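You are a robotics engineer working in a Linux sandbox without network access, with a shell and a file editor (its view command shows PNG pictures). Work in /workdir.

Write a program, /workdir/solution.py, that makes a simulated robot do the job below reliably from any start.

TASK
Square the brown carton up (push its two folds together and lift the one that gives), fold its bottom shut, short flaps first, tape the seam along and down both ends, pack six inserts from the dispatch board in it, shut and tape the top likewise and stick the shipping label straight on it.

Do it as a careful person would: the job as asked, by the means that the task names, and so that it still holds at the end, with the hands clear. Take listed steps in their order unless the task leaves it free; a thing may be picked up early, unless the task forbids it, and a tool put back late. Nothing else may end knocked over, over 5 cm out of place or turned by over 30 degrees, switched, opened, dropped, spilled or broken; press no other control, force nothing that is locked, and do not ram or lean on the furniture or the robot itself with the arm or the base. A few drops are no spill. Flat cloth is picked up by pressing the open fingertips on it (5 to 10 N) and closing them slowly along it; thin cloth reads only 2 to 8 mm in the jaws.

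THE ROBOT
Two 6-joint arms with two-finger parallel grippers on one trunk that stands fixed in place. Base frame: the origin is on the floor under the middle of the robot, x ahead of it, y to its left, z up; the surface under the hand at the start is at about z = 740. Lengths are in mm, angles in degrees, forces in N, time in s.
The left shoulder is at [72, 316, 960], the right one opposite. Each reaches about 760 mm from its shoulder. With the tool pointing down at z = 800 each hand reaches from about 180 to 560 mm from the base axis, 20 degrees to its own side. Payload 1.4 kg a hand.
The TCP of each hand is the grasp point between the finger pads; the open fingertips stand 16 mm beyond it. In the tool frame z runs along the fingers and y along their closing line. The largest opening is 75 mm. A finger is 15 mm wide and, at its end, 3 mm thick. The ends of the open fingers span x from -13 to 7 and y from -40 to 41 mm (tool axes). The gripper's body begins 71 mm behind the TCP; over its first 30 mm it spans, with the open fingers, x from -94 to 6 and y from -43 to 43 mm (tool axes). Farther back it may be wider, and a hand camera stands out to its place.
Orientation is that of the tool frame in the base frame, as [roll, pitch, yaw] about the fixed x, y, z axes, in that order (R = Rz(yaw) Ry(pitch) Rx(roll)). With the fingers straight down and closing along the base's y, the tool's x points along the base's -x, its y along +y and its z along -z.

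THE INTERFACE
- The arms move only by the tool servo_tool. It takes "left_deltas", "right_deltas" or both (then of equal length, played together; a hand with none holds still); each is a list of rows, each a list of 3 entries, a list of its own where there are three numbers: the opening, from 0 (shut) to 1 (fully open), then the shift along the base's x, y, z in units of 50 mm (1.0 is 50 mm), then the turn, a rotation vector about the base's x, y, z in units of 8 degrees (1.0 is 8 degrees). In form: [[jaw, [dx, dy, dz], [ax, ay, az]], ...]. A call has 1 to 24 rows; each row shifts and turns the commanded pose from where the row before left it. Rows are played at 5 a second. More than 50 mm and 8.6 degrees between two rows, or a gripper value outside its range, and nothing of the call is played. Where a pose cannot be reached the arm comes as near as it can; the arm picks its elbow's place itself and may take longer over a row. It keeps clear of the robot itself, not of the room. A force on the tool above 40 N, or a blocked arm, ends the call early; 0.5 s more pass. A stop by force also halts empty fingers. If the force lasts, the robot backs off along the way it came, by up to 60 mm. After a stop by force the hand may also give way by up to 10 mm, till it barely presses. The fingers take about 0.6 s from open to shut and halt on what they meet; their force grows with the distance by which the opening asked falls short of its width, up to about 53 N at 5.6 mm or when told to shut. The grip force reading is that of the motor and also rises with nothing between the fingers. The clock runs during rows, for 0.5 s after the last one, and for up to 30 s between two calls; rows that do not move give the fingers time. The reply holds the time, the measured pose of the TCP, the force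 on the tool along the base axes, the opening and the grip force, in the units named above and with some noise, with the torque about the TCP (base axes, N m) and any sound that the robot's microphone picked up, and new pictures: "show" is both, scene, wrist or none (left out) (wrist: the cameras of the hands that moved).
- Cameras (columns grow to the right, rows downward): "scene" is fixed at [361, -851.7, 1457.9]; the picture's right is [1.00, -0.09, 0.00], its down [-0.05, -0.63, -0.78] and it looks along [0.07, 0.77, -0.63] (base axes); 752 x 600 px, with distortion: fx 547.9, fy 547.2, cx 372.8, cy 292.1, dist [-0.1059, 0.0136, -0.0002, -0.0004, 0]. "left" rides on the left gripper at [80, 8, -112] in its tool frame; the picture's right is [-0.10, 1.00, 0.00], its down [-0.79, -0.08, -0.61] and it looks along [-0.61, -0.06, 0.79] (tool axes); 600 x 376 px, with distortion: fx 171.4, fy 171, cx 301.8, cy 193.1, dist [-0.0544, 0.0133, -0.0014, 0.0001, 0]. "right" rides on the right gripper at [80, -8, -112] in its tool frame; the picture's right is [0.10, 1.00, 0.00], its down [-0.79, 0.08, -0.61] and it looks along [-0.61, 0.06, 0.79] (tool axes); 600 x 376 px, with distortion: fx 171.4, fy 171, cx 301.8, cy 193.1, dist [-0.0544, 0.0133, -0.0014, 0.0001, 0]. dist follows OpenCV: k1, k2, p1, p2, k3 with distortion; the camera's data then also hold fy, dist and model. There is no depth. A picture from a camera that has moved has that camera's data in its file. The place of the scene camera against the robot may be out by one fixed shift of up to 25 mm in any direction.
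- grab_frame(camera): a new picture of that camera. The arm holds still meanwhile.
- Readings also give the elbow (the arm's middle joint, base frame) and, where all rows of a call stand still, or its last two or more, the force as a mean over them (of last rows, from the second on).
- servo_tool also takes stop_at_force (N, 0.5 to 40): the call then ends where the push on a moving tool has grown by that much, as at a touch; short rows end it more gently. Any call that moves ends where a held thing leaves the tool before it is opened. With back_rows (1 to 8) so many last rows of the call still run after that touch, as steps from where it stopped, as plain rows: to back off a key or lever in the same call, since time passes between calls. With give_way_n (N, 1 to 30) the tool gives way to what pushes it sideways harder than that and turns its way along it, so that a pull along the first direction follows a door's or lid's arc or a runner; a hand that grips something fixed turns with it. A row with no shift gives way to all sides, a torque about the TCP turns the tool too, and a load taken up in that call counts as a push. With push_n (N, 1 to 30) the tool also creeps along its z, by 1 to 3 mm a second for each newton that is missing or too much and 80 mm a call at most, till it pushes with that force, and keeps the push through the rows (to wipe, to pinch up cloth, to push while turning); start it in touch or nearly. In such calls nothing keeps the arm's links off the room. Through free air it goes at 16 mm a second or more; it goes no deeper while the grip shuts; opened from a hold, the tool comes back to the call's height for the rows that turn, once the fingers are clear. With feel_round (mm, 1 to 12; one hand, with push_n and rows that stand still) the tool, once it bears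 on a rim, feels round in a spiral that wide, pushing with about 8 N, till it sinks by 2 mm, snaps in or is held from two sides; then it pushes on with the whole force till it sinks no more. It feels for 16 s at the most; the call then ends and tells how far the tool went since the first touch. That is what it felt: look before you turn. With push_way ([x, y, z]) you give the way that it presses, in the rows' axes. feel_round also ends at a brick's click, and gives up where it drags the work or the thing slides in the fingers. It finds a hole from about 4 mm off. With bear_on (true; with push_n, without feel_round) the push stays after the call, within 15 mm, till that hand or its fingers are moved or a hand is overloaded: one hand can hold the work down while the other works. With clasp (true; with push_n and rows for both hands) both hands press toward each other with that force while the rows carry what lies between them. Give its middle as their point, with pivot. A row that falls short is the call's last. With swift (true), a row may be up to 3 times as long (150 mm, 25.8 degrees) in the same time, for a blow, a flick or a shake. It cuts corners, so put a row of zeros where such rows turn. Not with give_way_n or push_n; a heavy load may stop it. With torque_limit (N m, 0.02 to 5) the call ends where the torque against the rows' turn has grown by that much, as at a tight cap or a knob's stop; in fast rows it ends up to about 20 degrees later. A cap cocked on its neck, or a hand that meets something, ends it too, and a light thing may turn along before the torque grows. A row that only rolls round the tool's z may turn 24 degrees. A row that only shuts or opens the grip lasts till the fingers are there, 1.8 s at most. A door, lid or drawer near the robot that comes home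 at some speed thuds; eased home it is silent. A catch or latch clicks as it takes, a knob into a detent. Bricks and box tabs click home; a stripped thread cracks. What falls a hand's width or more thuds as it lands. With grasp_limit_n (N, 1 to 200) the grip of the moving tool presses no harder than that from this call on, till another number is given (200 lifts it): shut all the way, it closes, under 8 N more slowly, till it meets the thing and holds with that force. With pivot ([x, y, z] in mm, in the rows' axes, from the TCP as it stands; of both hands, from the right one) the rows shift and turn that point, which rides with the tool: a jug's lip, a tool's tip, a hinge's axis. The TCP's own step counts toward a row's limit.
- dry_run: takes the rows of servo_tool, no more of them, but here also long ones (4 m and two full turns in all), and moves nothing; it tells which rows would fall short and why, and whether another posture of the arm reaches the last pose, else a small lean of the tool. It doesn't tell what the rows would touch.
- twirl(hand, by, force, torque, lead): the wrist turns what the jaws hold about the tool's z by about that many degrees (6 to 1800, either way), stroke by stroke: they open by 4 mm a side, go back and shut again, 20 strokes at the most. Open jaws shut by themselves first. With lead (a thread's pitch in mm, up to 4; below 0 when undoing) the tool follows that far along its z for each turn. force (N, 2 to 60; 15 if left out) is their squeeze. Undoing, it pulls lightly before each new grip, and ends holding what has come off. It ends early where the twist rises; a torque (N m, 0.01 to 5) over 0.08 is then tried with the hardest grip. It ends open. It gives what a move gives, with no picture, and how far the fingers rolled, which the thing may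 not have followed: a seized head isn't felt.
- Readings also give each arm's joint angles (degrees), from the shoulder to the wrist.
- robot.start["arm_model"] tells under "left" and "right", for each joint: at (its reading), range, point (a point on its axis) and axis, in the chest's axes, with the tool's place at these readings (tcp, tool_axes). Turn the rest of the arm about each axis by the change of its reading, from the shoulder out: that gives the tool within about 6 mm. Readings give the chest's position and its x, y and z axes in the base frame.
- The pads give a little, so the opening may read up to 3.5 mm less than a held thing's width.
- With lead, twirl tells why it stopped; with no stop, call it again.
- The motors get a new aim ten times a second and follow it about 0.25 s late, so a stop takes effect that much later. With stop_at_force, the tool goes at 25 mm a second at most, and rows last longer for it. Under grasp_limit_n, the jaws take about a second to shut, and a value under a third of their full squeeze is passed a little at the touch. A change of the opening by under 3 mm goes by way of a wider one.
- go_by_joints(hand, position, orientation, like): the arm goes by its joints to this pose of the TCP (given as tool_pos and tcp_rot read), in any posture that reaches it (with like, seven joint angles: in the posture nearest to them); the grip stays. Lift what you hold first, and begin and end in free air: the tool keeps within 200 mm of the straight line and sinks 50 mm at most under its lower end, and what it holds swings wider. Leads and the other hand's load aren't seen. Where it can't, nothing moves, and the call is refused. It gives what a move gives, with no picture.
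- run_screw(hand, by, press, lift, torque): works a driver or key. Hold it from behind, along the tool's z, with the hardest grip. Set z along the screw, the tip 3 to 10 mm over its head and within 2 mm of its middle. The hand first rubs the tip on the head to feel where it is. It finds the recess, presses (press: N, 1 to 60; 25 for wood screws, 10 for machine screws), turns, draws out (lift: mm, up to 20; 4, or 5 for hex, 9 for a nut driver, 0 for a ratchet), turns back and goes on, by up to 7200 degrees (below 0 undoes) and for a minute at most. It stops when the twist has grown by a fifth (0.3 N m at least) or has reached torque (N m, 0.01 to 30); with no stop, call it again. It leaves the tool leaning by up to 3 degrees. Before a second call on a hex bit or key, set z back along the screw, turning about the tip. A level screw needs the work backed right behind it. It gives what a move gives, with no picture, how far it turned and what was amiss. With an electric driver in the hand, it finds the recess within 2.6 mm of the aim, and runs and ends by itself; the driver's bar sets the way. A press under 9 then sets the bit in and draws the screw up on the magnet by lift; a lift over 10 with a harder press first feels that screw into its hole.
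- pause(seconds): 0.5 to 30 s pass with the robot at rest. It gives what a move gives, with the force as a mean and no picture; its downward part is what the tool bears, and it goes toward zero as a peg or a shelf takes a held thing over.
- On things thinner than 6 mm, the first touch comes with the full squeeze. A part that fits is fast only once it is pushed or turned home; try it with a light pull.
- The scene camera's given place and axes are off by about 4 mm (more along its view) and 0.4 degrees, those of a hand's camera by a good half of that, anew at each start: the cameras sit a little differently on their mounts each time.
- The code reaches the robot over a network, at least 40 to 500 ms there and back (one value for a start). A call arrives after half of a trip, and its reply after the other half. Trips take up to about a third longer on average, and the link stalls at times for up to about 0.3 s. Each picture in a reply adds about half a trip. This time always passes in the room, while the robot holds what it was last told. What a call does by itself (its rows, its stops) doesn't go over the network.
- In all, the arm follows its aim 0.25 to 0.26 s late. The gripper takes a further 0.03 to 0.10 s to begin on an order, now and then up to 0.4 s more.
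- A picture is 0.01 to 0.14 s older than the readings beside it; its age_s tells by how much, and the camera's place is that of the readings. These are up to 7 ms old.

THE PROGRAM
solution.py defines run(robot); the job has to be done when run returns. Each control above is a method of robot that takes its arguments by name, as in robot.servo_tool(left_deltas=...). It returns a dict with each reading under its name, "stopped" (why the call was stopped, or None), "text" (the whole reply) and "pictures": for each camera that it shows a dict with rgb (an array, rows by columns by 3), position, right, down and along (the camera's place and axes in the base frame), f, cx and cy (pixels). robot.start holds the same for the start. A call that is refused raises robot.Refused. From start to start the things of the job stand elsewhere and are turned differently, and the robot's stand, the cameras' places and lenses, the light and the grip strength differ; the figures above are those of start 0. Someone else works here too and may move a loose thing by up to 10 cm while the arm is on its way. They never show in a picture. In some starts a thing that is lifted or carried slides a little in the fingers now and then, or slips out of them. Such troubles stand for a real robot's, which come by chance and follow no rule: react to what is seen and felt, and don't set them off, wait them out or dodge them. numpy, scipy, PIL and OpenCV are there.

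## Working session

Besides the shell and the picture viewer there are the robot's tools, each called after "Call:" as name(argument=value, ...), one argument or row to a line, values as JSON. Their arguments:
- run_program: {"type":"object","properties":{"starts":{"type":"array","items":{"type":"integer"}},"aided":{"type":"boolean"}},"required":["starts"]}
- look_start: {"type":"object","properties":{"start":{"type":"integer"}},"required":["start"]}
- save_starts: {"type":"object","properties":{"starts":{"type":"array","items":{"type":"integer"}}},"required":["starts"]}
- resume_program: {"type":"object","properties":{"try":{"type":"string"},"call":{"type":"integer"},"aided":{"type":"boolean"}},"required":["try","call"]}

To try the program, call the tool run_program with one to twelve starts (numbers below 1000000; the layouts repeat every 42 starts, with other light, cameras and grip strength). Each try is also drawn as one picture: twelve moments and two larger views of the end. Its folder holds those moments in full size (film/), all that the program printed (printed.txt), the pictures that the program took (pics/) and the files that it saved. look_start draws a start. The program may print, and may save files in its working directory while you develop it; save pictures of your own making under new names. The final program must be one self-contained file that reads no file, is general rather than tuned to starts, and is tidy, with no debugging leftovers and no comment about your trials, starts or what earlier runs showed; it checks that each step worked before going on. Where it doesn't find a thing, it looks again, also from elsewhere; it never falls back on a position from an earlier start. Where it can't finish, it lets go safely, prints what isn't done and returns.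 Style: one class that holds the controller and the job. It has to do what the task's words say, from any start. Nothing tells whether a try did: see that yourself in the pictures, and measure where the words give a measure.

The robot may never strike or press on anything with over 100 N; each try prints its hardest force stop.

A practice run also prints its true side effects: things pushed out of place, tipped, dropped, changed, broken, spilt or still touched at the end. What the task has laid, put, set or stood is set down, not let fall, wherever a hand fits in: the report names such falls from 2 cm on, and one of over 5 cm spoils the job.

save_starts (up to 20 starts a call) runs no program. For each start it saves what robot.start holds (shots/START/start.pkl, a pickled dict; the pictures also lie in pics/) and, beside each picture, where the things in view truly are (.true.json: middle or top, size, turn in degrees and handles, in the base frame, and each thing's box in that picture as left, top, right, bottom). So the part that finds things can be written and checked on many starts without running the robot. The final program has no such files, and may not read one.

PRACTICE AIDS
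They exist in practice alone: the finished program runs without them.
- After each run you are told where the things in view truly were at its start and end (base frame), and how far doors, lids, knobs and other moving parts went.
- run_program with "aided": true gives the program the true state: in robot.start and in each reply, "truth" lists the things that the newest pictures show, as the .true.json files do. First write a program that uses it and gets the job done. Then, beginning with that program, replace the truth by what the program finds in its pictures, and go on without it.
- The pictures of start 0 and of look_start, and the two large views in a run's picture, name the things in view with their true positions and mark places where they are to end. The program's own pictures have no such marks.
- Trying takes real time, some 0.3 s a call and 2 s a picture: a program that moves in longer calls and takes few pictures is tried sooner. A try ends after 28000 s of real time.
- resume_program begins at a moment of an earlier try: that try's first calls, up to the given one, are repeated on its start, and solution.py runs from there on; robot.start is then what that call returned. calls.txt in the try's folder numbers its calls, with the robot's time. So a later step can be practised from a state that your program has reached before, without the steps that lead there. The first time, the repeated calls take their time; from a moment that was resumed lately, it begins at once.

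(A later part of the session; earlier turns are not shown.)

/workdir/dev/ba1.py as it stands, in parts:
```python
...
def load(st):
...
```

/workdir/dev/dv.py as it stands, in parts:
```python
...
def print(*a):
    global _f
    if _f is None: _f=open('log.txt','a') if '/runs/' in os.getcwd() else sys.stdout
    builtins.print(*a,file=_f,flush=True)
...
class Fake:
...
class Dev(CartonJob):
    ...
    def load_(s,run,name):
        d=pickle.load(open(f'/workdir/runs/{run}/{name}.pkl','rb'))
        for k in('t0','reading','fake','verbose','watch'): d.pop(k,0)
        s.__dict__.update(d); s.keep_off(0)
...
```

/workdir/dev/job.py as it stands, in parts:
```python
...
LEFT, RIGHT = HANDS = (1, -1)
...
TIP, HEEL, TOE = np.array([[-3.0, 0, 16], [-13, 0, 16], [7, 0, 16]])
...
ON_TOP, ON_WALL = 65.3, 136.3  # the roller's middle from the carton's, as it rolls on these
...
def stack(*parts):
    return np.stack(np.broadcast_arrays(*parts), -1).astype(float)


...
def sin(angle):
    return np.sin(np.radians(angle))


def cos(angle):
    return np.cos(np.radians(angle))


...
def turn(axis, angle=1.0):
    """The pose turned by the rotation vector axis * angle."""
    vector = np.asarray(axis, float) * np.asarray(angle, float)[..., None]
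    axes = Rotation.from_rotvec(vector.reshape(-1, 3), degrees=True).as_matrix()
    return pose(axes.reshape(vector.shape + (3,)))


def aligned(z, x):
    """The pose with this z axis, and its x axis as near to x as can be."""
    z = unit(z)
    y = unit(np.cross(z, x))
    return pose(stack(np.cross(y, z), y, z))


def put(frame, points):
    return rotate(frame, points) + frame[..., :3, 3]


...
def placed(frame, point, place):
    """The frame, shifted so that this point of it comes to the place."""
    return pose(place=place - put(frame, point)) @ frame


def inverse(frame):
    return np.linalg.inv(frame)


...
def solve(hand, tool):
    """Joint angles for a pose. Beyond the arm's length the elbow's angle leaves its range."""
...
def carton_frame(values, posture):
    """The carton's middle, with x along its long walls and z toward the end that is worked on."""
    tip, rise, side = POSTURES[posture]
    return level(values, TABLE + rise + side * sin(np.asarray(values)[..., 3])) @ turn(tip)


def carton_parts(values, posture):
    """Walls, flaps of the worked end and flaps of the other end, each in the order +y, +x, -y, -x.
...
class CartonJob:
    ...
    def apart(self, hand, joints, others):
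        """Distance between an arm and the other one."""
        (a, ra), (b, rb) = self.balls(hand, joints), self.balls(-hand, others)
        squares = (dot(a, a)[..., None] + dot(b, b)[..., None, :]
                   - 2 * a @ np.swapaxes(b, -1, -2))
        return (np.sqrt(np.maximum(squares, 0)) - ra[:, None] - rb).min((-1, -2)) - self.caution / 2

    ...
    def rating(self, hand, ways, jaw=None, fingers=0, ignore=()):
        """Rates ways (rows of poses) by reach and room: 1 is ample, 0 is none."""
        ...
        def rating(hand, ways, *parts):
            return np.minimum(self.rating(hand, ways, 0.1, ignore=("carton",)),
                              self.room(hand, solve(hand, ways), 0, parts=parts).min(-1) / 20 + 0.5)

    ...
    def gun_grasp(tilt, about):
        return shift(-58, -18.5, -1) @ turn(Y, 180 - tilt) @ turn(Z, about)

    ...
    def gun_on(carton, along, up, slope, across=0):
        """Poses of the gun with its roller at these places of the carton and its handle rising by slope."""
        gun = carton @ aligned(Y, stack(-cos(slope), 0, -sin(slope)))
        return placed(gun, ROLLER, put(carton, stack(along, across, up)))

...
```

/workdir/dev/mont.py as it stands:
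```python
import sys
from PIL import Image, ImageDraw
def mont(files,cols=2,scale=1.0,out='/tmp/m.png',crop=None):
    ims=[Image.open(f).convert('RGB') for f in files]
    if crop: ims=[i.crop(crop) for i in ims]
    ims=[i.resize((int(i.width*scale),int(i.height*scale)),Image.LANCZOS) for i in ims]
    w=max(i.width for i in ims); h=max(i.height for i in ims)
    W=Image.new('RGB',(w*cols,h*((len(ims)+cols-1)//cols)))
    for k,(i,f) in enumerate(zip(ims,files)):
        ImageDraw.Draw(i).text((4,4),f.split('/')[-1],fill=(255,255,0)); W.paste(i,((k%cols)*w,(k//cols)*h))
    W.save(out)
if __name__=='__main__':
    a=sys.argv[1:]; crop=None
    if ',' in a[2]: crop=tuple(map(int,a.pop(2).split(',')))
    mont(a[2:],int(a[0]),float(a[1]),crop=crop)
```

```bash
cd /workdir; cat dev/src/40_fit.py; cat dev/dv.py | head -150
```

```text
    # ---------------------------------------------------------------- finding things

    def edges(self, view, blur):
        """The picture's edges as vectors of twice their direction, spread over so many pixels; and its mask."""
        if "edges" not in view:
            image = np.log(cv2.GaussianBlur(view["rgb"].astype(np.float32), (0, 0), 0.8) + 15)
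            image = np.dstack([image.mean(-1), 1.5 * (image[..., 0] - image[..., 2])])
            slope = (cv2.Scharr(image, -1, 1, 0) + 1j * cv2.Scharr(image, -1, 0, 1)) / 32
            doubled = (slope ** 2).sum(-1)
            power, across = abs(doubled), np.angle(doubled) / 2
            at, step = stack(*np.indices(power.shape)[::-1]), stack(np.cos(across), np.sin(across))
            ridge = power >= np.maximum(self.sample(power, at + step), self.sample(power, at - step))
            doubled *= -1.0 * ridge * view["clear"] / (power + 0.025 ** 2)
            view["edges"] = stack(doubled.real, doubled.imag).astype(np.float32)
        spread = cv2.GaussianBlur(view["edges"], (0, 0), blur) * (2.5 * blur)
        spread /= np.maximum(1, np.hypot(spread[..., :1], spread[..., 1:]))
        return np.dstack([spread, view["clear"]])

    def rate(self, shape, rows, views, maps, hiding, most=None):
        """For rows of values, the share of a shape's edges that the pictures show there.

        What the shape hides of itself is judged from the first row.
        """
        parts = shape(rows)
        first = [(frame[0], half) for frame, half in parts]
        wires = [outline(half) for _, half in parts]
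        points = np.vstack([put(frame, wire[0]) for (frame, _), wire in zip(first, wires)])
        owner = np.repeat(range(len(parts)), [wire.shape[1] for wire in wires])
        wires = np.concatenate(wires, 1).astype(np.float32)
        frames = np.stack([frame[:, :3] for frame, _ in parts], 1).astype(np.float32)
        scores, total = np.zeros(len(rows)), np.full(len(rows), 10.0)
        for view, edges in zip(views, maps):
            seen = np.flatnonzero(~hidden(points, view["pose"][:3, 3], [*first, *hiding]))
            seen = np.sort(self.random.permutation(seen)[:most])
            for chunk in np.array_split(np.arange(len(rows)), 1 + len(rows) // 500) if len(seen) else ():
                start, end = self.pixels(view, np.concatenate(
                    [wires[:, None, seen[owner[seen] == i]] @ np.swapaxes(frames[chunk, i, :, :3], 1, 2)
                     + frames[chunk, None, i, :, 3] for i in np.unique(owner[seen])], 2))
                (x, y), (a, b, clear) = np.moveaxis(end - start, -1, 0), np.moveaxis(self.sample(edges, start), -1, 0)
                scores[chunk] += ((a * (x * x - y * y) + b * 2 * x * y) / (x * x + y * y + 0.02)).clip(0).sum(1)
                total[chunk] += (0.2 + 0.8 * clear).sum(1)
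        return scores / total

    def fit(self, shape, views, guess, spread, hiding=()):
        """The values, within their spread from the guess, that lay a shape best onto the edges; and how well.

        Rival candidates are improved by random steps, in ever sharper pictures, while the worst drop out.
        """
        guess, spread = np.array(guess, float), np.array(spread, float)
        corners = np.stack([put(frame, sign * half) for sign in (1, -1) for frame, half
                            in shape(guess + np.eye(len(guess) + 1, len(guess), -1))], 1)
        grain = np.minimum(1.5 / np.linalg.norm(corners[1:] - corners[0], axis=-1).max(1).clip(0.01), spread) + 1e-9
        count = int(np.clip(2 * np.prod(np.maximum(spread / (4 * grain), 1)), 300, 30000))
        rows = np.vstack([guess, guess + spread * self.random.uniform(-1, 1, (count, len(guess)))])
        rivals = min(32, 4 + count // 300)
        for blur in (6, 4, 2.6, 1.7, 1.2):
            maps = [self.edges(view, blur) for view in views]
            for _ in range(3):
                scores = self.rate(shape, rows, views, maps, hiding, 70 if rivals > 8 else 200)
                rows = rows[np.argsort(0.006 * (((rows - guess) / (spread + 1e-9)) ** 2).sum(1) - scores)]
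                elite = []
                while len(elite) < rivals and len(rows):
                    near = (abs(rows - rows[0]) < 2 * blur * grain).all(1)
                    elite.append(np.resize(rows[near], (6, len(guess))))
                    rows = rows[~near]
                parents = np.repeat(np.vstack(elite), max(6, 36 // len(elite)), 0)
                noise = self.random.normal(0, 0.5 * blur * grain, parents.shape)
                noise *= self.random.random(noise.shape) < 3 / np.count_nonzero(spread)
                rows = np.vstack([*elite, parents + noise]).clip(guess - spread, guess + spread)
            rivals = rivals // 2 + 1 if blur > 2 else 1
        best = elite[0].mean(0)
        return best, self.rate(shape, best[None], views, maps, hiding)[0]

    def showing(self, views, place, radius, count):
        """The pictures that show the surroundings of a place best."""
        ring = stack(place[0] + radius * cos(np.arange(0, 360, 30)), place[1] + radius * sin(np.arange(0, 360, 30)), 770)

        def worth(view):
            sight = view["pose"][:3, 3] - ring
            return np.mean(self.sample(view["clear"], self.pixels(view, ring)) * sight[:, 2] / dot(sight, sight))

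        return sorted(views, key=worth)[-count:]

    def shape(self, name, posture=None):
        if name in INSERTS:
            low, (width, length, height) = self.footing(name), posture or self.size[name]
            return block(width, length, low, low + height)
        return SHAPES.get(name, lambda values: carton_parts(values, posture or self.posture))

    def footing(self, insert):
        """The height of what an insert lies on."""
        place = np.r_[self.known.get(insert, self.known["dispatch board"])[:2], TABLE + 4]
        return BOARD_TOP if box_distance(place, self.things["dispatch board"][0]) < 5 else TABLE

    def note(self, name, values):
        """Takes these values as the thing's state."""
        self.known[name] = np.array(values, float)
        self.things[name] = self.shape(name)(self.known[name])
        if name == "label":
            self.things["feeder"] = [box(level(values), (-64, -40, TABLE), (64, 90, LABEL_TOP))]

    def survey(self, views):
        """Finds everything on the bench."""
        def find(name, guess, spread):
            guess, spread = np.array(guess, float), np.array(spread, float)
            rough = self.fit(self.shape(name), self.showing(views, guess, 1.2 * spread[:2].max(), 10), guess, spread)[0]
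            spread[:3] = np.minimum(spread[:3], (10, 10, 3))
            values, found = self.fit(self.shape(name), self.showing(views, rough, 80, 8), rough, spread)
            print("   found", name, values[:4], round(found, 2))  # DEBUG
            if found < (0.15 if name == "table edge" else 0.3):
                raise RuntimeError(f"the {name} is not to be seen")
            self.note(name, values)
            return values

        find("table edge", (280, 0, 0), (140, 0, 10))
        find("leaflet", (720, 0, 0), (150, 200, 12))
        find("carton", np.r_[450, -50, 90, FLAT, np.zeros(8)], np.r_[170, 170, 90, np.zeros(9)])
        board = find("taping board", (450, -420, -90), (170, 170, 25))
        find("gun", board + [0, 60, 90], (110, 110, 30))
        find("label", board + [45, -60, 0], (110, 110, 20))
        board = find("dispatch board", (450, 350, 0), (170, 200, 90))
        for name, place in zip(INSERTS, itertools.product((-41, 41), (-102, 0, 102), (0,))):
            find(name, np.r_[put(level(board), place)[:2], board[2]], (30, 40, 25))
        del self.things["unknown"]

    def face(self, hand, target, distance, anew=False):
        """Brings a hand's camera to a view of the target from its own side: the nearest, or any."""
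        for slopes, bearings, spread in (((38, 62), (25, 85), 30), ((30, 90), (10, 120), 70)):
            options = self.viewpoints(hand, target, distance + np.array([-spread, spread]), slopes,
                                      sorted(180 - hand * np.array(bearings)), 2500)
            if len(options):
                away = np.linalg.norm(options - self.goal[hand], axis=1) * (not anew)
                self.travel(hand, forward(hand, options[away.argmin()]), jaw=0)
                return self.picture(hand)
        raise RuntimeError(f"the {NAME[hand]} hand finds no place to look from")

    def others(self, name):
        return [part for other, parts in self.things.items() if other not in (name, "table") for part in parts]

    def search(self, name, posture, guess, spread, views):
        """Fits a thing all round a guess, but not where things that look the same lie."""
        shape, hiding = self.shape(name, posture), self.others(name)
        twins = [(*put(frame, (0, y, 0)), 36) for other, ((frame, _), *_) in self.things.items()
                 if name in INSERTS and other in INSERTS and other != name for y in (-16, 16)]
        masked = [self.masked(view, twins) for view in views]
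        wide = np.r_[120, 120, 90 if name in INSERTS else 35, np.minimum(spread[3:], 1)]
        values, found = self.fit(shape, views, self.fit(shape, masked, guess, wide, hiding)[0], spread, hiding)
        print("   look wide", name, posture, values, round(found, 2))  # DEBUG
        return values, found, posture

    def find_fallen(self, name):
        """Finds an insert that has slipped out of the hand, on whichever side it has landed."""
        guesses = self.known[name] + list(itertools.product((-90, 90), (-90, 90), (0,)))
        for attempt in range(6):
            target = np.r_[(self.known[name] if attempt < 2 else guesses[attempt - 2])[:2], BOARD_TOP]
            views = [self.face(LEFT if target[1] > -100 else RIGHT, target, 320, True) for _ in range(2)]
            values, found, size = max((self.search(name, size, guess, np.array([15, 15, 6]), views)
                                       for size in INSERT_SIZES for guess in guesses), key=lambda fit: fit[1])
            if found > SURE * (1.1 - 0.04 * attempt):
                self.size[name], self.fallen = size, None
                return self.note(name, values)
        raise RuntimeError(f"the {name} has slipped and is not to be seen")

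    def look(self, name, spread, hands=HANDS, views=()):
        """Finds a thing near where it is expected; else all round there, in other postures and from other places."""
        guess, spread, views = self.known[name], np.array(spread, float), list(views)
        target, rivals = balance(self.things[name]), self.rivals if name == "carton" else []
        for attempt in range(3):
            if attempt or not views:
                views += [self.face(hand, target, 350 if name == "carton" else 260, attempt) for hand in hands]
            fits = [(*self.fit(self.shape(name), views, guess, spread, self.others(name)), None)]
            print("   look", name, fits[0][0], round(fits[0][1], 2))  # DEBUG
            near = (abs(fits[0][0] - guess) < 0.6 * spread)[:3].all()
            for number, (posture, values) in enumerate([(None, guess), *rivals]):
                if max(fit[1] for fit in fits) > SURE * (0.8 if number == 1 else 0.9 if near else 1):
                    break
                fits.append(self.search(name, posture, values, spread, views))
            values, found, posture = max(fits, key=lambda fit: fit[1])
            if found > SURE * (0.85 - 0.07 * attempt):
                self.posture = posture or self.posture
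                rivals.clear()
                self.note(name, values)
                return values
        raise RuntimeError(f"the {name} is not to be seen")
"""development wrapper: logging, checkpoints, truth"""
import os; os.environ["OMP_NUM_THREADS"]=os.environ["OPENBLAS_NUM_THREADS"]="1"
import re,sys,time,pickle,builtins,traceback
import job
from job import *
np.set_printoptions(precision=1,suppress=True,linewidth=170)
_f=None
def print(*a):
    global _f
    if _f is None: _f=open('log.txt','a') if '/runs/' in os.getcwd() else sys.stdout
    builtins.print(*a,file=_f,flush=True)
job.print=print
def slim(v): return {k:x for k,x in v.items() if k!='edges'}
class Fake:
    Refused=KeyError
    def __init__(s,n=0): s.start=pickle.load(open(f'/workdir/shots/{n}/start.pkl','rb')); s.job=None; s.rows=0; s.layout=pickle.load(open('/workdir/dev/layouts.pk','rb'))[n]
    def __getattr__(s,name):
        def f(**k):
            r=dict(s.start); j=s.job
            if name=='grab_frame': return {k:r[k] for k in('pictures','text','stopped')}
            s.rows+=max([len(v) for n,v in k.items() if n.endswith('deltas')]+[0]); r['t']=s.rows/5
            for h in HANDS:
                M=forward(h,j.goal[h]-j.offset[h]); r[NAME[h]+'_tool_pos']=M[:3,3]; r[NAME[h]+'_tcp_rot']=Rotation.from_matrix(M[:3,:3]).as_euler('xyz',degrees=True); r[NAME[h]+'_opening']=75*j.jaw[h]
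            return r
        return f
class Dev(CartonJob):
    def __init__(s,robot):
        s.n=0; s.truth={}; s.t0=time.time(); s.fake=isinstance(robot,Fake); s.fresh=set(); s.inserts_true=[]; s.gauge=np.eye(4); s.verbose=s.watch=False
        if s.fake: robot.job=s
        super().__init__(robot); s.heed(robot.start)
    def joints(s,h,read=None):
        return s.goal[h] if s.fake and h in s.goal else super().joints(h,read)
    def pick(s,hand,name,height,grasp,jaw,widths,*a,**k):
        s.width={hand:np.mean(widths)}; return super().pick(hand,name,height,grasp,jaw,widths,*a,**k)
    def opening(s,h):
        o=super().opening(h)
        return max(o,getattr(s,'width',{}).get(h,2)) if s.fake else o
    def seam(s,*a):
        C,r=super().seam(*a)
        if not s.fake and s.truth:
            t=s.true_roller(); 
            if t: print('     ',t)
        return C,(r if not s.fake else np.full(28,s.fake_tape>1) | (np.arange(28)<10*s.fake_tape))
    def roll(s,*a):
        r=super().roll(*a)
        if s.fake: s.fake_tape+=0.7; return 3
        return r
    def whiteness(s,*a):
        if s.fake: return s.jaw[RIGHT]
        w=super().whiteness(*a); print('   pale',round(w,2)); return w
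    def manage(s,what,step):
        def f():
            try: step()
            except Exception:
                print('FAIL',what,'>'.join(f'{f.name}:{f.lineno}' for f in traceback.extract_tb(sys.exc_info()[2])[1:6]),sys.exc_info()[1]); s.log('at'); s.scene(f'fail{s.n:04}'); raise
        s.save('s%02d'%s.step_no); s.step_no+=1
        return super().manage(what,f)
    def steps(s): return super().steps()[s.step_no:s.last_step]
    lags=(); step_no=0; last_step=None; last_fit=None
    def tape(s): s.fake_tape=0; super().tape()
    def heed(s,r):
        if r.get('truth'):
            s.fresh={t['name'] for t in r['truth']}
            for t in r['truth']:
                if t['name']!='insert': s.truth[t['name']]=t
            s.inserts_true=[t for t in r['truth'] if t['name']=='insert']
    def call(s,name,**k):
        r=super().call(name,**k); s.n+=1; s.heed(r)
        if s.lags and name=='servo_tool': print(f'    [{s.n}] lag',*[(NAME[h][0],[round(np.linalg.norm(x)) for x in twist(s.read_pose(h),s.command[h])],(solve(h,s.command[h])-solve(h,s.read_pose(h))).round(),round(np.linalg.norm(r[NAME[h]+'_ft_force']))) for h in HANDS if NAME[h]+'_deltas' in k and h in s.lags])
        elif r['stopped'] and not s.fake: print(f'    [{s.n}] lag',*[(NAME[h][0],[round(np.linalg.norm(x)) for x in twist(s.read_pose(h),s.command[h])],solve(h,s.read_pose(h)).round(),(solve(h,s.command[h])-solve(h,s.read_pose(h))).round(),len(k[NAME[h]+'_deltas'])) for h in HANDS if NAME[h]+'_deltas' in k])
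        x=[l for l in r['text'].split('\n') if l and not l.startswith(('t:','stops so far','left_','right_','chest','left joints','right joints','truth'))]
        if x and not s.fake and name!='grab_frame': print(f'  [{s.n}] !',str(x)[:300])
        return r
    def picture(s,h):
        v=super().picture(h); v['truth']=s.reading.get('truth'); v['n']=s.n; return v
    def check_label(s):
        if not s.fake: super().check_label()
    def tour(s):
        if not s.fake: return super().tour()
        for h in HANDS: s.goal[h]=np.array([-35.0,-15,115,45,90,0]); s.command[h]=forward(h,s.goal[h])
        s.call('pause')
    def calibrate(s,V):
        if not s.fake: super().calibrate(V); print('offsets',s.offset)
    def survey(s,V):
        if s.fake:
            o=s.robot.layout
            for k in('leaflet','taping board','gun','label','dispatch board'): s.note(k,o[k])
            s.note('table edge',o['table']); s.note('carton',np.r_[o['carton'],2.2,np.zeros(8)])
            for k,v in zip(INSERTS,o['inserts']): s.note(k,v)
            return
        super().survey(V)
        T={}; I={}
        for v in V:
            for t in v['truth'] or []:
                T[t['name']]=t
        ks=[(a,b) for a,b in(('dispatch board','dispatch board'),('taping board','taping board'),('shipping label','label'),('blue tape gun','gun')) if a in T]
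        if len(ks)>2:
            A=np.array([T[a]['centre'][:2] for a,b in ks]); B=np.array([s.known[b][:2] for a,b in ks]); a,b=A-A.mean(0),B-B.mean(0)
            s.gauge=placed(turn(Z,np.degrees(np.arctan2((a[:,0]*b[:,1]-a[:,1]*b[:,0]).sum(),(a*b).sum()))),np.r_[A.mean(0),0],np.r_[B.mean(0),0])
            print('gauge',s.gauge[:2,3],round(heading(s.gauge[:3,0]),2),'residual',(B-put(s.gauge,np.c_[A,0*A[:,0]])[:,:2]).ravel())
    def fit(s,shape,views,guess,spread,hiding=()):
        if s.fake: return np.array(guess,float),0.6
        s.last_fit=(views,guess,spread); return super().fit(shape,views,guess,spread,hiding)
    def look(s,name,spread,*a,**k):
        g=s.known[name].copy()
        try: return super().look(name,spread,*a,**k)
        finally:
            if not s.fake and s.last_fit:
                if name=='carton': s.angles()
                pickle.dump(dict(name=name,guess=g,spread=spread,posture=s.posture,views=[slim(v) for v in s.last_fit[0]],got=s.known[name],gauge=s.gauge,things=s.things),open(f'look{s.n:04}.pk','wb')); s.last_fit=None
    def move(s,poses,*a,**k):
        super().move(poses,*a,**k)
        if s.verbose: s.log(sys._getframe(1).f_code.co_name+':'+str(sys._getframe(1).f_lineno),list(poses))
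        if s.watch and not s.fake: s.scene(f'w{s.n:04}')
    def true_roller(s):
        g=s.truth.get('blue tape gun')
        if not s.load[RIGHT] or not g or 'blue tape gun' not in s.fresh or s.load[RIGHT][0]<1: return ''
        k=s.known['carton']; t=s.true_carton(); C=carton_frame(k,s.posture); read=put(inverse(C),put(s.tool(RIGHT),s.point[RIGHT])); want=put(inverse(C),put(s.wanted(RIGHT),s.point[RIGHT]))
        if t is not None: C=carton_frame(np.r_[t[:2],k[2]+wrap(t[3]-k[2],180),90],s.posture)
        C=inverse(C)@s.gauge; c=put(C,g['centre']); v=put(C,g['handles'][0])-c; a=np.arctan2(v[2],v[0])+np.arctan2(18.5,93)
        p=c+[-141*np.cos(a)+50*np.sin(a),-141*v[1]/93,-141*np.sin(a)-50*np.cos(a)]
        return f'want{want.round()} read{read.round()} true{p.round()} a{np.degrees(a):.0f} F{(s.force[RIGHT]@carton_frame(k,s.posture)[:3,:3]).round()} o{s.opening(RIGHT):.0f}'
    def save(s,name):
        if s.fake: return
        s.last_fit=None
        if 'views' in s.__dict__: s.views=[slim(v) for v in s.views]
        pickle.dump({k:v for k,v in s.__dict__.items() if k not in('robot',) and not callable(v)},open(name+'.pkl','wb')); print('== checkpoint',name,'call',s.n,'t',s.reading['t'],'real',round(time.time()-s.t0))
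    def load_(s,run,name):
        d=pickle.load(open(f'/workdir/runs/{run}/{name}.pkl','rb'))
        for k in('t0','reading','fake','verbose','watch'): d.pop(k,0)
        s.__dict__.update(d); s.keep_off(0)
    def log(s,tag,hs=HANDS):
        o=f'[{s.n}] {tag} t={s.reading["t"]:.0f}'
        for h in hs: o+=f' | {NAME[h][0]} p{put(s.tool(h),s.point[h])} e{s.error(h)} F{s.force[h]} o{s.opening(h):.0f}'+(f' q{s.goal[h].round()}' if s.fake else '')
        print(o)
    def scene(s,name=None):
        if s.fake: return
        from PIL import Image
        r=s.call('grab_frame',camera='scene')
        if name: Image.fromarray(r['pictures']['scene']['rgb']).save(name+'_scene.png')
        s.angles()
    def shot(s,name,*hs):
        from PIL import Image
        V=[s.picture(h) for h in hs]
        if s.fake: return V
        for h,v in zip(hs,V): Image.fromarray(v['rgb']).save(f'{name}_{NAME[h]}.png')
        pickle.dump(V,open(name+'.pk','wb')); return V
    def true_carton(s):
        t={k[13:]:v for k,v in s.truth.items() if k in s.fresh and k.startswith('brown carton')}
        for a,b in(('left wall','right wall'),('','back wall')):
```

```bash
cd /workdir; grep -h "choose hold the flap" runs/069_*/log.txt | sort | uniq -c | sort -k1,1nr | head -40; grep "choose hold the flap" runs/069_*/log.txt | awk '{print $NF}' | sort -n | head -20 | tr '\n' ' '
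```

```text
      9    choose hold the flap [60. 46. 12.] 1.02
      6    choose hold the flap [35. 46. 12.] 1.03
      5    choose hold the flap [35. 46. 12.] 1.02
      2    choose hold the flap [60. 46. 25.] 0.89
      1    choose hold the flap [10. 42. 12.] -0.67
      1    choose hold the flap [10. 46. 12.] -0.7
      1    choose hold the flap [35. 42. 12.] -0.66
      1    choose hold the flap [35. 42. 12.] 0.98
      1    choose hold the flap [35. 46. 12.] 0.98
      1    choose hold the flap [35. 46. 25.] 0.45
      1    choose hold the flap [35. 46. 25.] 0.47
      1    choose hold the flap [60. 42. 12.] 0.49
      1    choose hold the flap [60. 42. 12.] 0.52
      1    choose hold the flap [60. 42. 12.] 0.65
      1    choose hold the flap [60. 42. 12.] 0.98
      1    choose hold the flap [60. 42. 25.] -0.64
      1    choose hold the flap [60. 46. 12.] 0.95
      1    choose hold the flap [60. 46. 25.] 0.31
      1    choose hold the flap [60. 46. 25.] 0.46
      1    choose hold the flap [60. 46. 25.] 0.51
      1    choose hold the flap [60. 46. 25.] 0.58
      1    choose hold the flap [60. 46. 25.] 0.85
      1    choose hold the flap [60. 46. 25.] 0.87
      1    choose hold the flap [60. 46. 25.] 0.88
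      1    choose hold the flap [60. 46. 25.] 0.96
      1    choose hold the flap [60. 46. 25.] 0.98
-0.7 -0.67 -0.66 -0.64 0.31 0.45 0.46 0.47 0.49 0.51 0.52 0.58 0.65 0.85 0.87 0.88 0.89 0.89 0.95 0.96 
```

```bash
cd /workdir; cat > /tmp/h1.py <<'E'
import sys; sys.path.insert(0,'/workdir/dev')
from dv import *
c=Dev(Fake(153%42)); c.load_('069_start153','s05'); c.fake=True
print(c.posture,c.known['carton'],c.caution, c.held[RIGHT].round(2), c.load[RIGHT][2].round())
print(c.things.keys()); print(c.known['gun'])
values = np.tile(c.known["carton"], (4, 1))
values[:, 6] = np.interp(range(4), (1, 3), (min(values[0, 6], 90), 90))
carton, flap = carton_frame(values[0], c.posture), carton_parts(values, c.posture)[6][0]
gun = solve(RIGHT, c.gun_on(carton, np.linspace(-110, 110, 9), ON_TOP, np.linspace(76, 46, 9)) @ c.gun_grasp(10, 180))
def way(along, slope, about):
    tool = carton @ turn(Z, about) @ aligned(stack(0, cos(slope), -sin(slope)), Z)
    return placed(tool, HEEL, put(flap, stack(-along, 2, -7)) + np.outer((45, 0, 0, 0), Z))
o=np.array([[60,46,12],[35,46,12],[60,46,25.]]).T[...,None]
print(c.rating(LEFT, way(*o), 0, ignore=("carton",)), c.apart(RIGHT, gun, solve(LEFT, way(*o))[:, 3:]).min(-1)/11)
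print(inverse(c.gun_grasp(10,180)).round(2))
print(inverse(c.gun_grasp(17,180)).round(2))
E
python3 /tmp/h1.py
```

```text
on flaps [428.1 -35.6 154.8  88.1  45.6  86.5  48.   87.    0.    0.    0.    0. ] 0 [[  1.    0.    0.3  57.6]
 [  0.   -1.    0.  -18.5]
 [  0.3   0.   -1.   13.7]
 [  0.    0.    0.    1. ]] [[-74.  -0. -27.  19.]
 [-43.  -0. -17.  19.]
 [ 29.   0.   5.  19.]
 [158.   7.  44.  25.]
 [189.  32.  66.  14.]
 [196.  32.  43.  14.]
 [122. -26.  33.  27.]
 [106. -54.  29.  27.]
 [ 78. -54.  20.  27.]
 [ 62. -26.  15.  27.]
 [ 78.   1.  20.  27.]
 [106.   1.  29.  27.]]
dict_keys(['table', 'robot', 'table edge', 'leaflet', 'carton', 'taping board', 'label', 'feeder', 'dispatch board', 'insert 1', 'insert 2', 'insert 3', 'insert 4', 'insert 5', 'insert 6'])
[ 312.4 -426.2  -75. ]
[1. 1. 0.] [-0.7 -0.6 -0.9]
[[  1.    0.    0.2  57.3]
 [  0.   -1.    0.  -18.5]
 [  0.2  -0.   -1.    9.1]
 [  0.    0.    0.    1. ]]
[[  1.    0.    0.3  55.8]
 [  0.   -1.    0.  -18.5]
 [  0.3  -0.   -1.   16. ]
 [  0.    0.    0.    1. ]]
```

```bash
cd /workdir; grep -H "^   label \[" runs/06[6-9]_*/log.txt | cut -c1-120; grep -H "choose take and lay\|look label" runs/069_*/log.txt | cut -c1-120; python3 dev/mont.py 3 1 runs/069_start144/pics/{931_right,938_right,945_right,947_left,972_left,974_right}.png
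```

```text
runs/068_start101/log.txt:   label [ 6.2 45.9  0. ] 1.6157590301068012 0.56
runs/068_start106/log.txt:   label [ 4.9 39.   0. ] 0.6335577260428238 0.68
runs/068_start87/log.txt:   label [ 3.3 43.9  0. ] 1.301007253429674 0.67
runs/068_start88/log.txt:   label [-16.9 -45.9   0. ] 0.6813211152909844 0.63
runs/068_start91/log.txt:   label [ 1.  35.6  0. ] 0.9219807274769494 0.53
runs/068_start92/log.txt:   label [-3.8 41.9  0. ] 2.043190140383075 0.62
runs/068_start94/log.txt:   label [ -5.2 -48.    0. ] 0.34421237819236694 0.69
runs/069_start128/log.txt:   label [ 3.4 46.1  0. ] 2.2630015311824963 0.46
runs/069_start139/log.txt:   label [16.3 37.6  0. ] 0.6875720272666115 0.73
runs/069_start141/log.txt:   label [17.4 34.9  0. ] 1.624819222714052 0.65
runs/069_start144/log.txt:   label [19.4 35.9  0. ] 6.476853405082679 0.51
runs/069_start146/log.txt:   label [ 7.  43.7  0. ] 1.2787261644089085 0.6
runs/069_start150/log.txt:   label [ 6.  42.1  0. ] 2.586249361359023 0.54
runs/069_start159/log.txt:   label [ 7.5 38.1  0. ] 0.45642797452120476 0.62
runs/069_start162/log.txt:   label [11.  41.9  0. ] 1.5620560163636696 0.53
runs/069_start165/log.txt:   label [ 8.2 50.   0. ] 0.986221653352402 0.52
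runs/069_start128/log.txt:   choose take and lay the label [-42.  38.   1.  40.  45.] 1.02
runs/069_start128/log.txt:   look label [ 447.  -572.9  -89.7] 0.65
runs/069_start139/log.txt:   choose take and lay the label [-42.  38.   1.  40.  45.] 1.03
runs/069_start139/log.txt:   look label [ 530.  -363.6  -87.4] 0.64
runs/069_start141/log.txt:   choose take and lay the label [-32.  45.   1.  40.  45.] 0.34
runs/069_start141/log.txt:   look label [ 429.3 -406.7  -84.3] 0.7
runs/069_start144/log.txt:   choose take and lay the label [-42.  38.   1.  40.  45.] 1.04
runs/069_start144/log.txt:   look label [ 484.3 -601.7  -89.8] 0.53
runs/069_start144/log.txt:   choose take and lay the label [-42.  38.   1.  40.  45.] 1.04
runs/069_start144/log.txt:   look label [ 485.5 -598.8  -87.7] 0.66
runs/069_start146/log.txt:   choose take and lay the label [-32.  45.   1.  40.  45.] 0.83
runs/069_start146/log.txt:   look label [ 427.9 -481.9  -89.3] 0.52
runs/069_start150/log.txt:   choose take and lay the label [-42.  38.   1.  40.  45.] 1.04
runs/069_start150/log.txt:   look label [ 531.3 -569.8  -85.4] 0.66
runs/069_start159/log.txt:   choose take and lay the label [-42.  38.   1.  40.  45.] 1.03
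runs/069_start159/log.txt:   look label [ 513.7 -519.8  -92.6] 0.71
runs/069_start162/log.txt:   choose take and lay the label [-42.  45.   1.  40.  45.] 1.02
runs/069_start162/log.txt:   look label [ 465.7 -472.6  -86.6] 0.69
runs/069_start165/log.txt:   choose take and lay the label [-42.  38.   1.  40.  45.] 1.04
runs/069_start165/log.txt:   look label [ 588.8 -470.1  -79.4] 0.63
```

View /tmp/m.png

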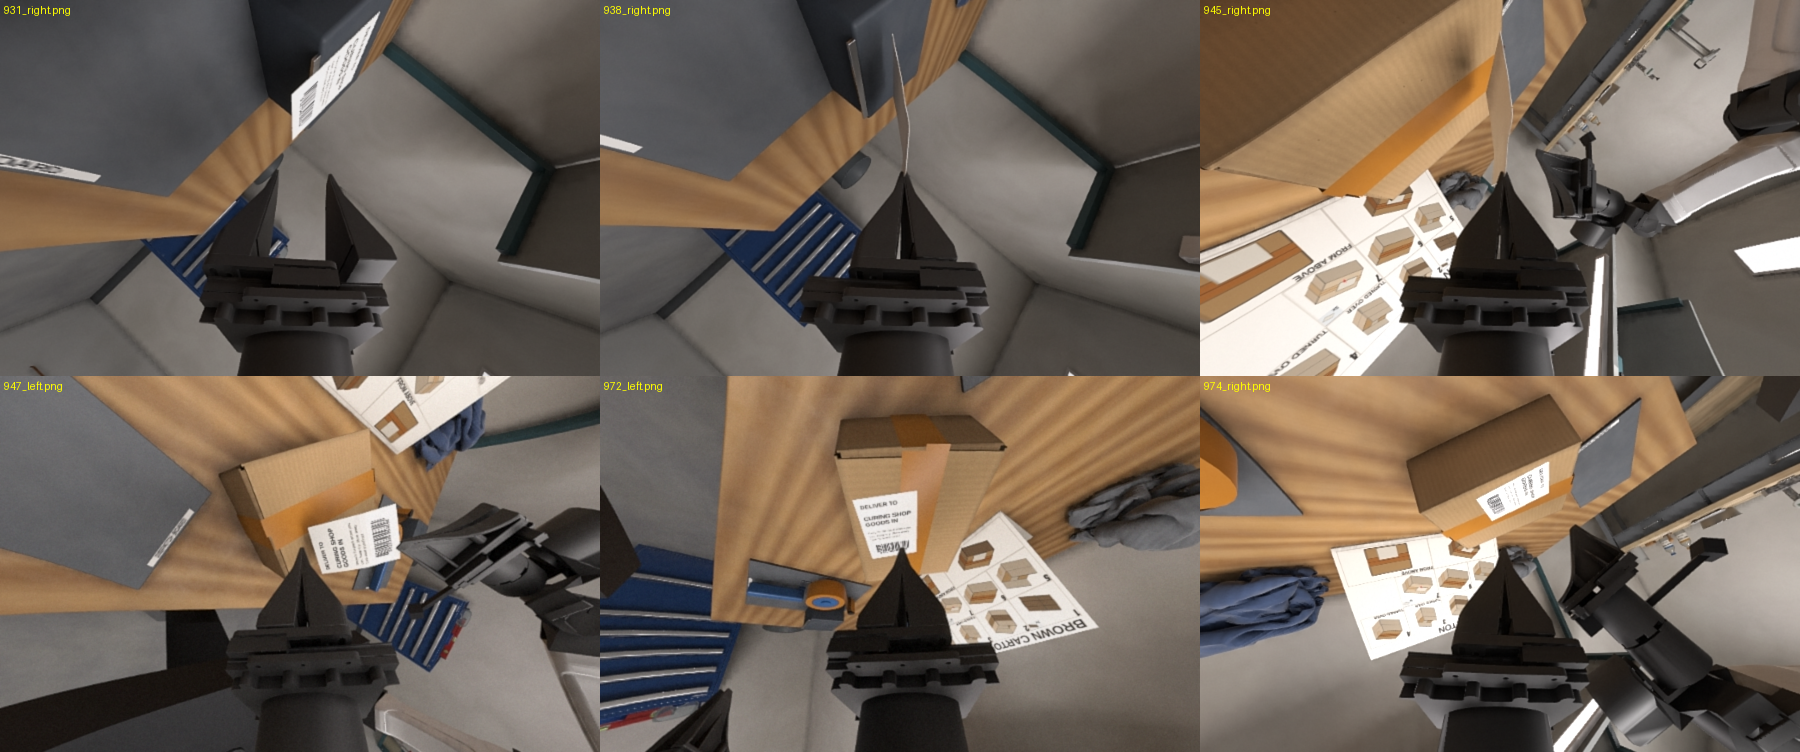

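```bash
cd /workdir; for s in 139 141 144 146 159 165; do echo $s $(ls runs/069_start$s/pics/*.png | xargs -n1 basename | sort -n | tail -6); grep -c "held thing left" runs/069_start$s/log.txt;  grep "in hand" runs/069_start$s/log.txt | awk '{print $0}' | sed 's/.*\] 0\.[0-9]* //' | tr -d '\n' | cut -c1-600; echo; done; tail -75 runs/069_start144/calls.txt | head -30 | cut -c1-200
```

```text
139 876_right.png 884_right.png 889_right.png 891_left.png 916_left.png 918_right.png
0
[1.3 0.  0.8][-0.8  0.   3.3][-0.6 -0.   2. ][ 1.1 -0.  -3. ][-4.7  0.  13.8][ 3.6 -0.  -9.5][-0.6  0.  -3.5][-1.3  0.   5.3][0.2 0.  0.7][-0.5  0.   0.7][-5.4  0.  14.1][  4.6   0.  -11.1]

141 898_right.png 905_right.png 913_right.png 919_right.png 947_left.png 949_right.png
0
[1.2 0.  1.2][-0.5  0.   2. ][-0.1  0.   1.5][ 0.   0.  -0.3][-6.1  0.  15.9][ 4.2 -0.  -9.6][-0.5  0.  -1.6][-1.5  0.   4.4][-0.3  0.   2.5][-0.3  0.  -0.1][-4.9  0.  12.4][ 3.1  0.  -7.5]

144 931_right.png 938_right.png 945_right.png 947_left.png 972_left.png 974_right.png
0
[0.3 0.  1.1][-0.7  0.   2.7][-0.6  0.   1.9][ 0.3  0.  -0.9][-3.   0.   8.2][0.5 0.  6.4][-0.3  0.  -0.7][-3.9  0.  16. ][-0.6  0.   1.7][ 0.4  0.  -1.2][-3.   0.   6.1][-0.5  0.   9.3]

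146 834_right.png 839_right.png 847_right.png 852_right.png 880_left.png 882_right.png
0
[ 0.2  0.  -2.8][-1.3  0.   3.8][-0.3  0.   1.9][-0.6  0.   1.5][-1.6  0.   4.5][ 1.4 -0.  -2.8][-1.8  0.  -4. ][-1.   0.   4.3][-0.4  0.   1.2][ 0.6  0.  -0.9][-0.3  0.   0.8][-0.5  0.   1.8]

159 864_right.png 868_right.png 874_right.png 877_right.png 903_left.png 905_right.png
0
[-0.7  0.   3.1][-5.8  0.  23. ][0.2 0.  0. ][-0.1 -0.  -0.5][-1.5  0.   3.4][ 0.9 -0.  -2.2][-3.4  0.  -0.6][-1.7  0.   6.2][-0.1 -0.   1.2][-0.3  0.   0.5][-1.4 -0.   3.6][ 2.3  0.  -5.1]

165 896_right.png 899_right.png 905_right.png 909_right.png 937_left.png 939_right.png
0
[-0.5  0.  -3.2][-1.2  0.   5.5][5.6 0.  4.1][ 0.   0.  -0.3][-2.9  0.   7. ][ 2.   0.  -3.5][ 0.6  0.  -1.6][-0.8 -0.   1.5][0.8 0.  0.8][-0.8  0.   3.1][0.  0.  0.4][ 0.2  0.  -0.8][-2.6  0.   7.4][ 1.8  0.  -4.9]

842 1737.8 s servo_tool
843 1741.1 s servo_tool
844 1742.5 s servo_tool
845 1744.2 s servo_tool
846 1746.0 s servo_tool
847 1748.2 s servo_tool
848 1748.5 s grab_frame
849 1753.6 s servo_tool
850 1754.0 s grab_frame
851 1757.4 s servo_tool
852 1757.8 s grab_frame
853 1762.5 s servo_tool
854 1765.6 s servo_tool
855 1767.0 s servo_tool
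856 1769.9 s servo_tool
857 1773.4 s servo_tool
858 1775.9 s servo_tool
859 1779.4 s servo_tool
860 1779.7 s grab_frame
861 1782.8 s servo_tool
862 1783.1 s grab_frame
863 1790.0 s servo_tool
864 1791.4 s servo_tool
865 1791.7 s grab_frame
866 1793.8 s servo_tool
867 1795.3 s servo_tool
868 1795.6 s grab_frame
869 1797.7 s servo_tool
870 1799.2 s servo_tool
871 1800.6 s servo_tool
```

```bash
cd /workdir; python3 dev/mont.py 4 1.6 [180,0,460,230] runs/069_start139/pics/{876_right,884_right}.png runs/069_start141/pics/{905_right,913_right}.png runs/069_start144/pics/{931_right,938_right}.png runs/069_start146/pics/{839_right,847_right}.png runs/069_start159/pics/{868_right,874_right}.png runs/069_start165/pics/{899_right,905_right}.png 2>&1 || python3 dev/mont.py 4 1.6 180,0,460,230 runs/069_start139/pics/{876_right,884_right}.png runs/069_start141/pics/{905_right,913_right}.png runs/069_start144/pics/{931_right,938_right}.png runs/069_start146/pics/{839_right,847_right}.png runs/069_start159/pics/{868_right,874_right}.png runs/069_start165/pics/{899_right,905_right}.png; cp /tmp/m.png /tmp/m1.png; python3 dev/mont.py 2 1.5 runs/069_start139/pics/891_left.png runs/069_start144/pics/947_left.png; ls runs/068_start*/pics | grep -c left
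```

```text
Traceback (most recent call last):
  File "/workdir/dev/mont.py", line 14, in <module>
    if ',' in a[2]: crop=tuple(map(int,a.pop(2).split(',')))
                         ~~~~~^^^^^^^^^^^^^^^^^^^^^^^^^^^^^^
ValueError: invalid literal for int() with base 10: '[180'
1808
```

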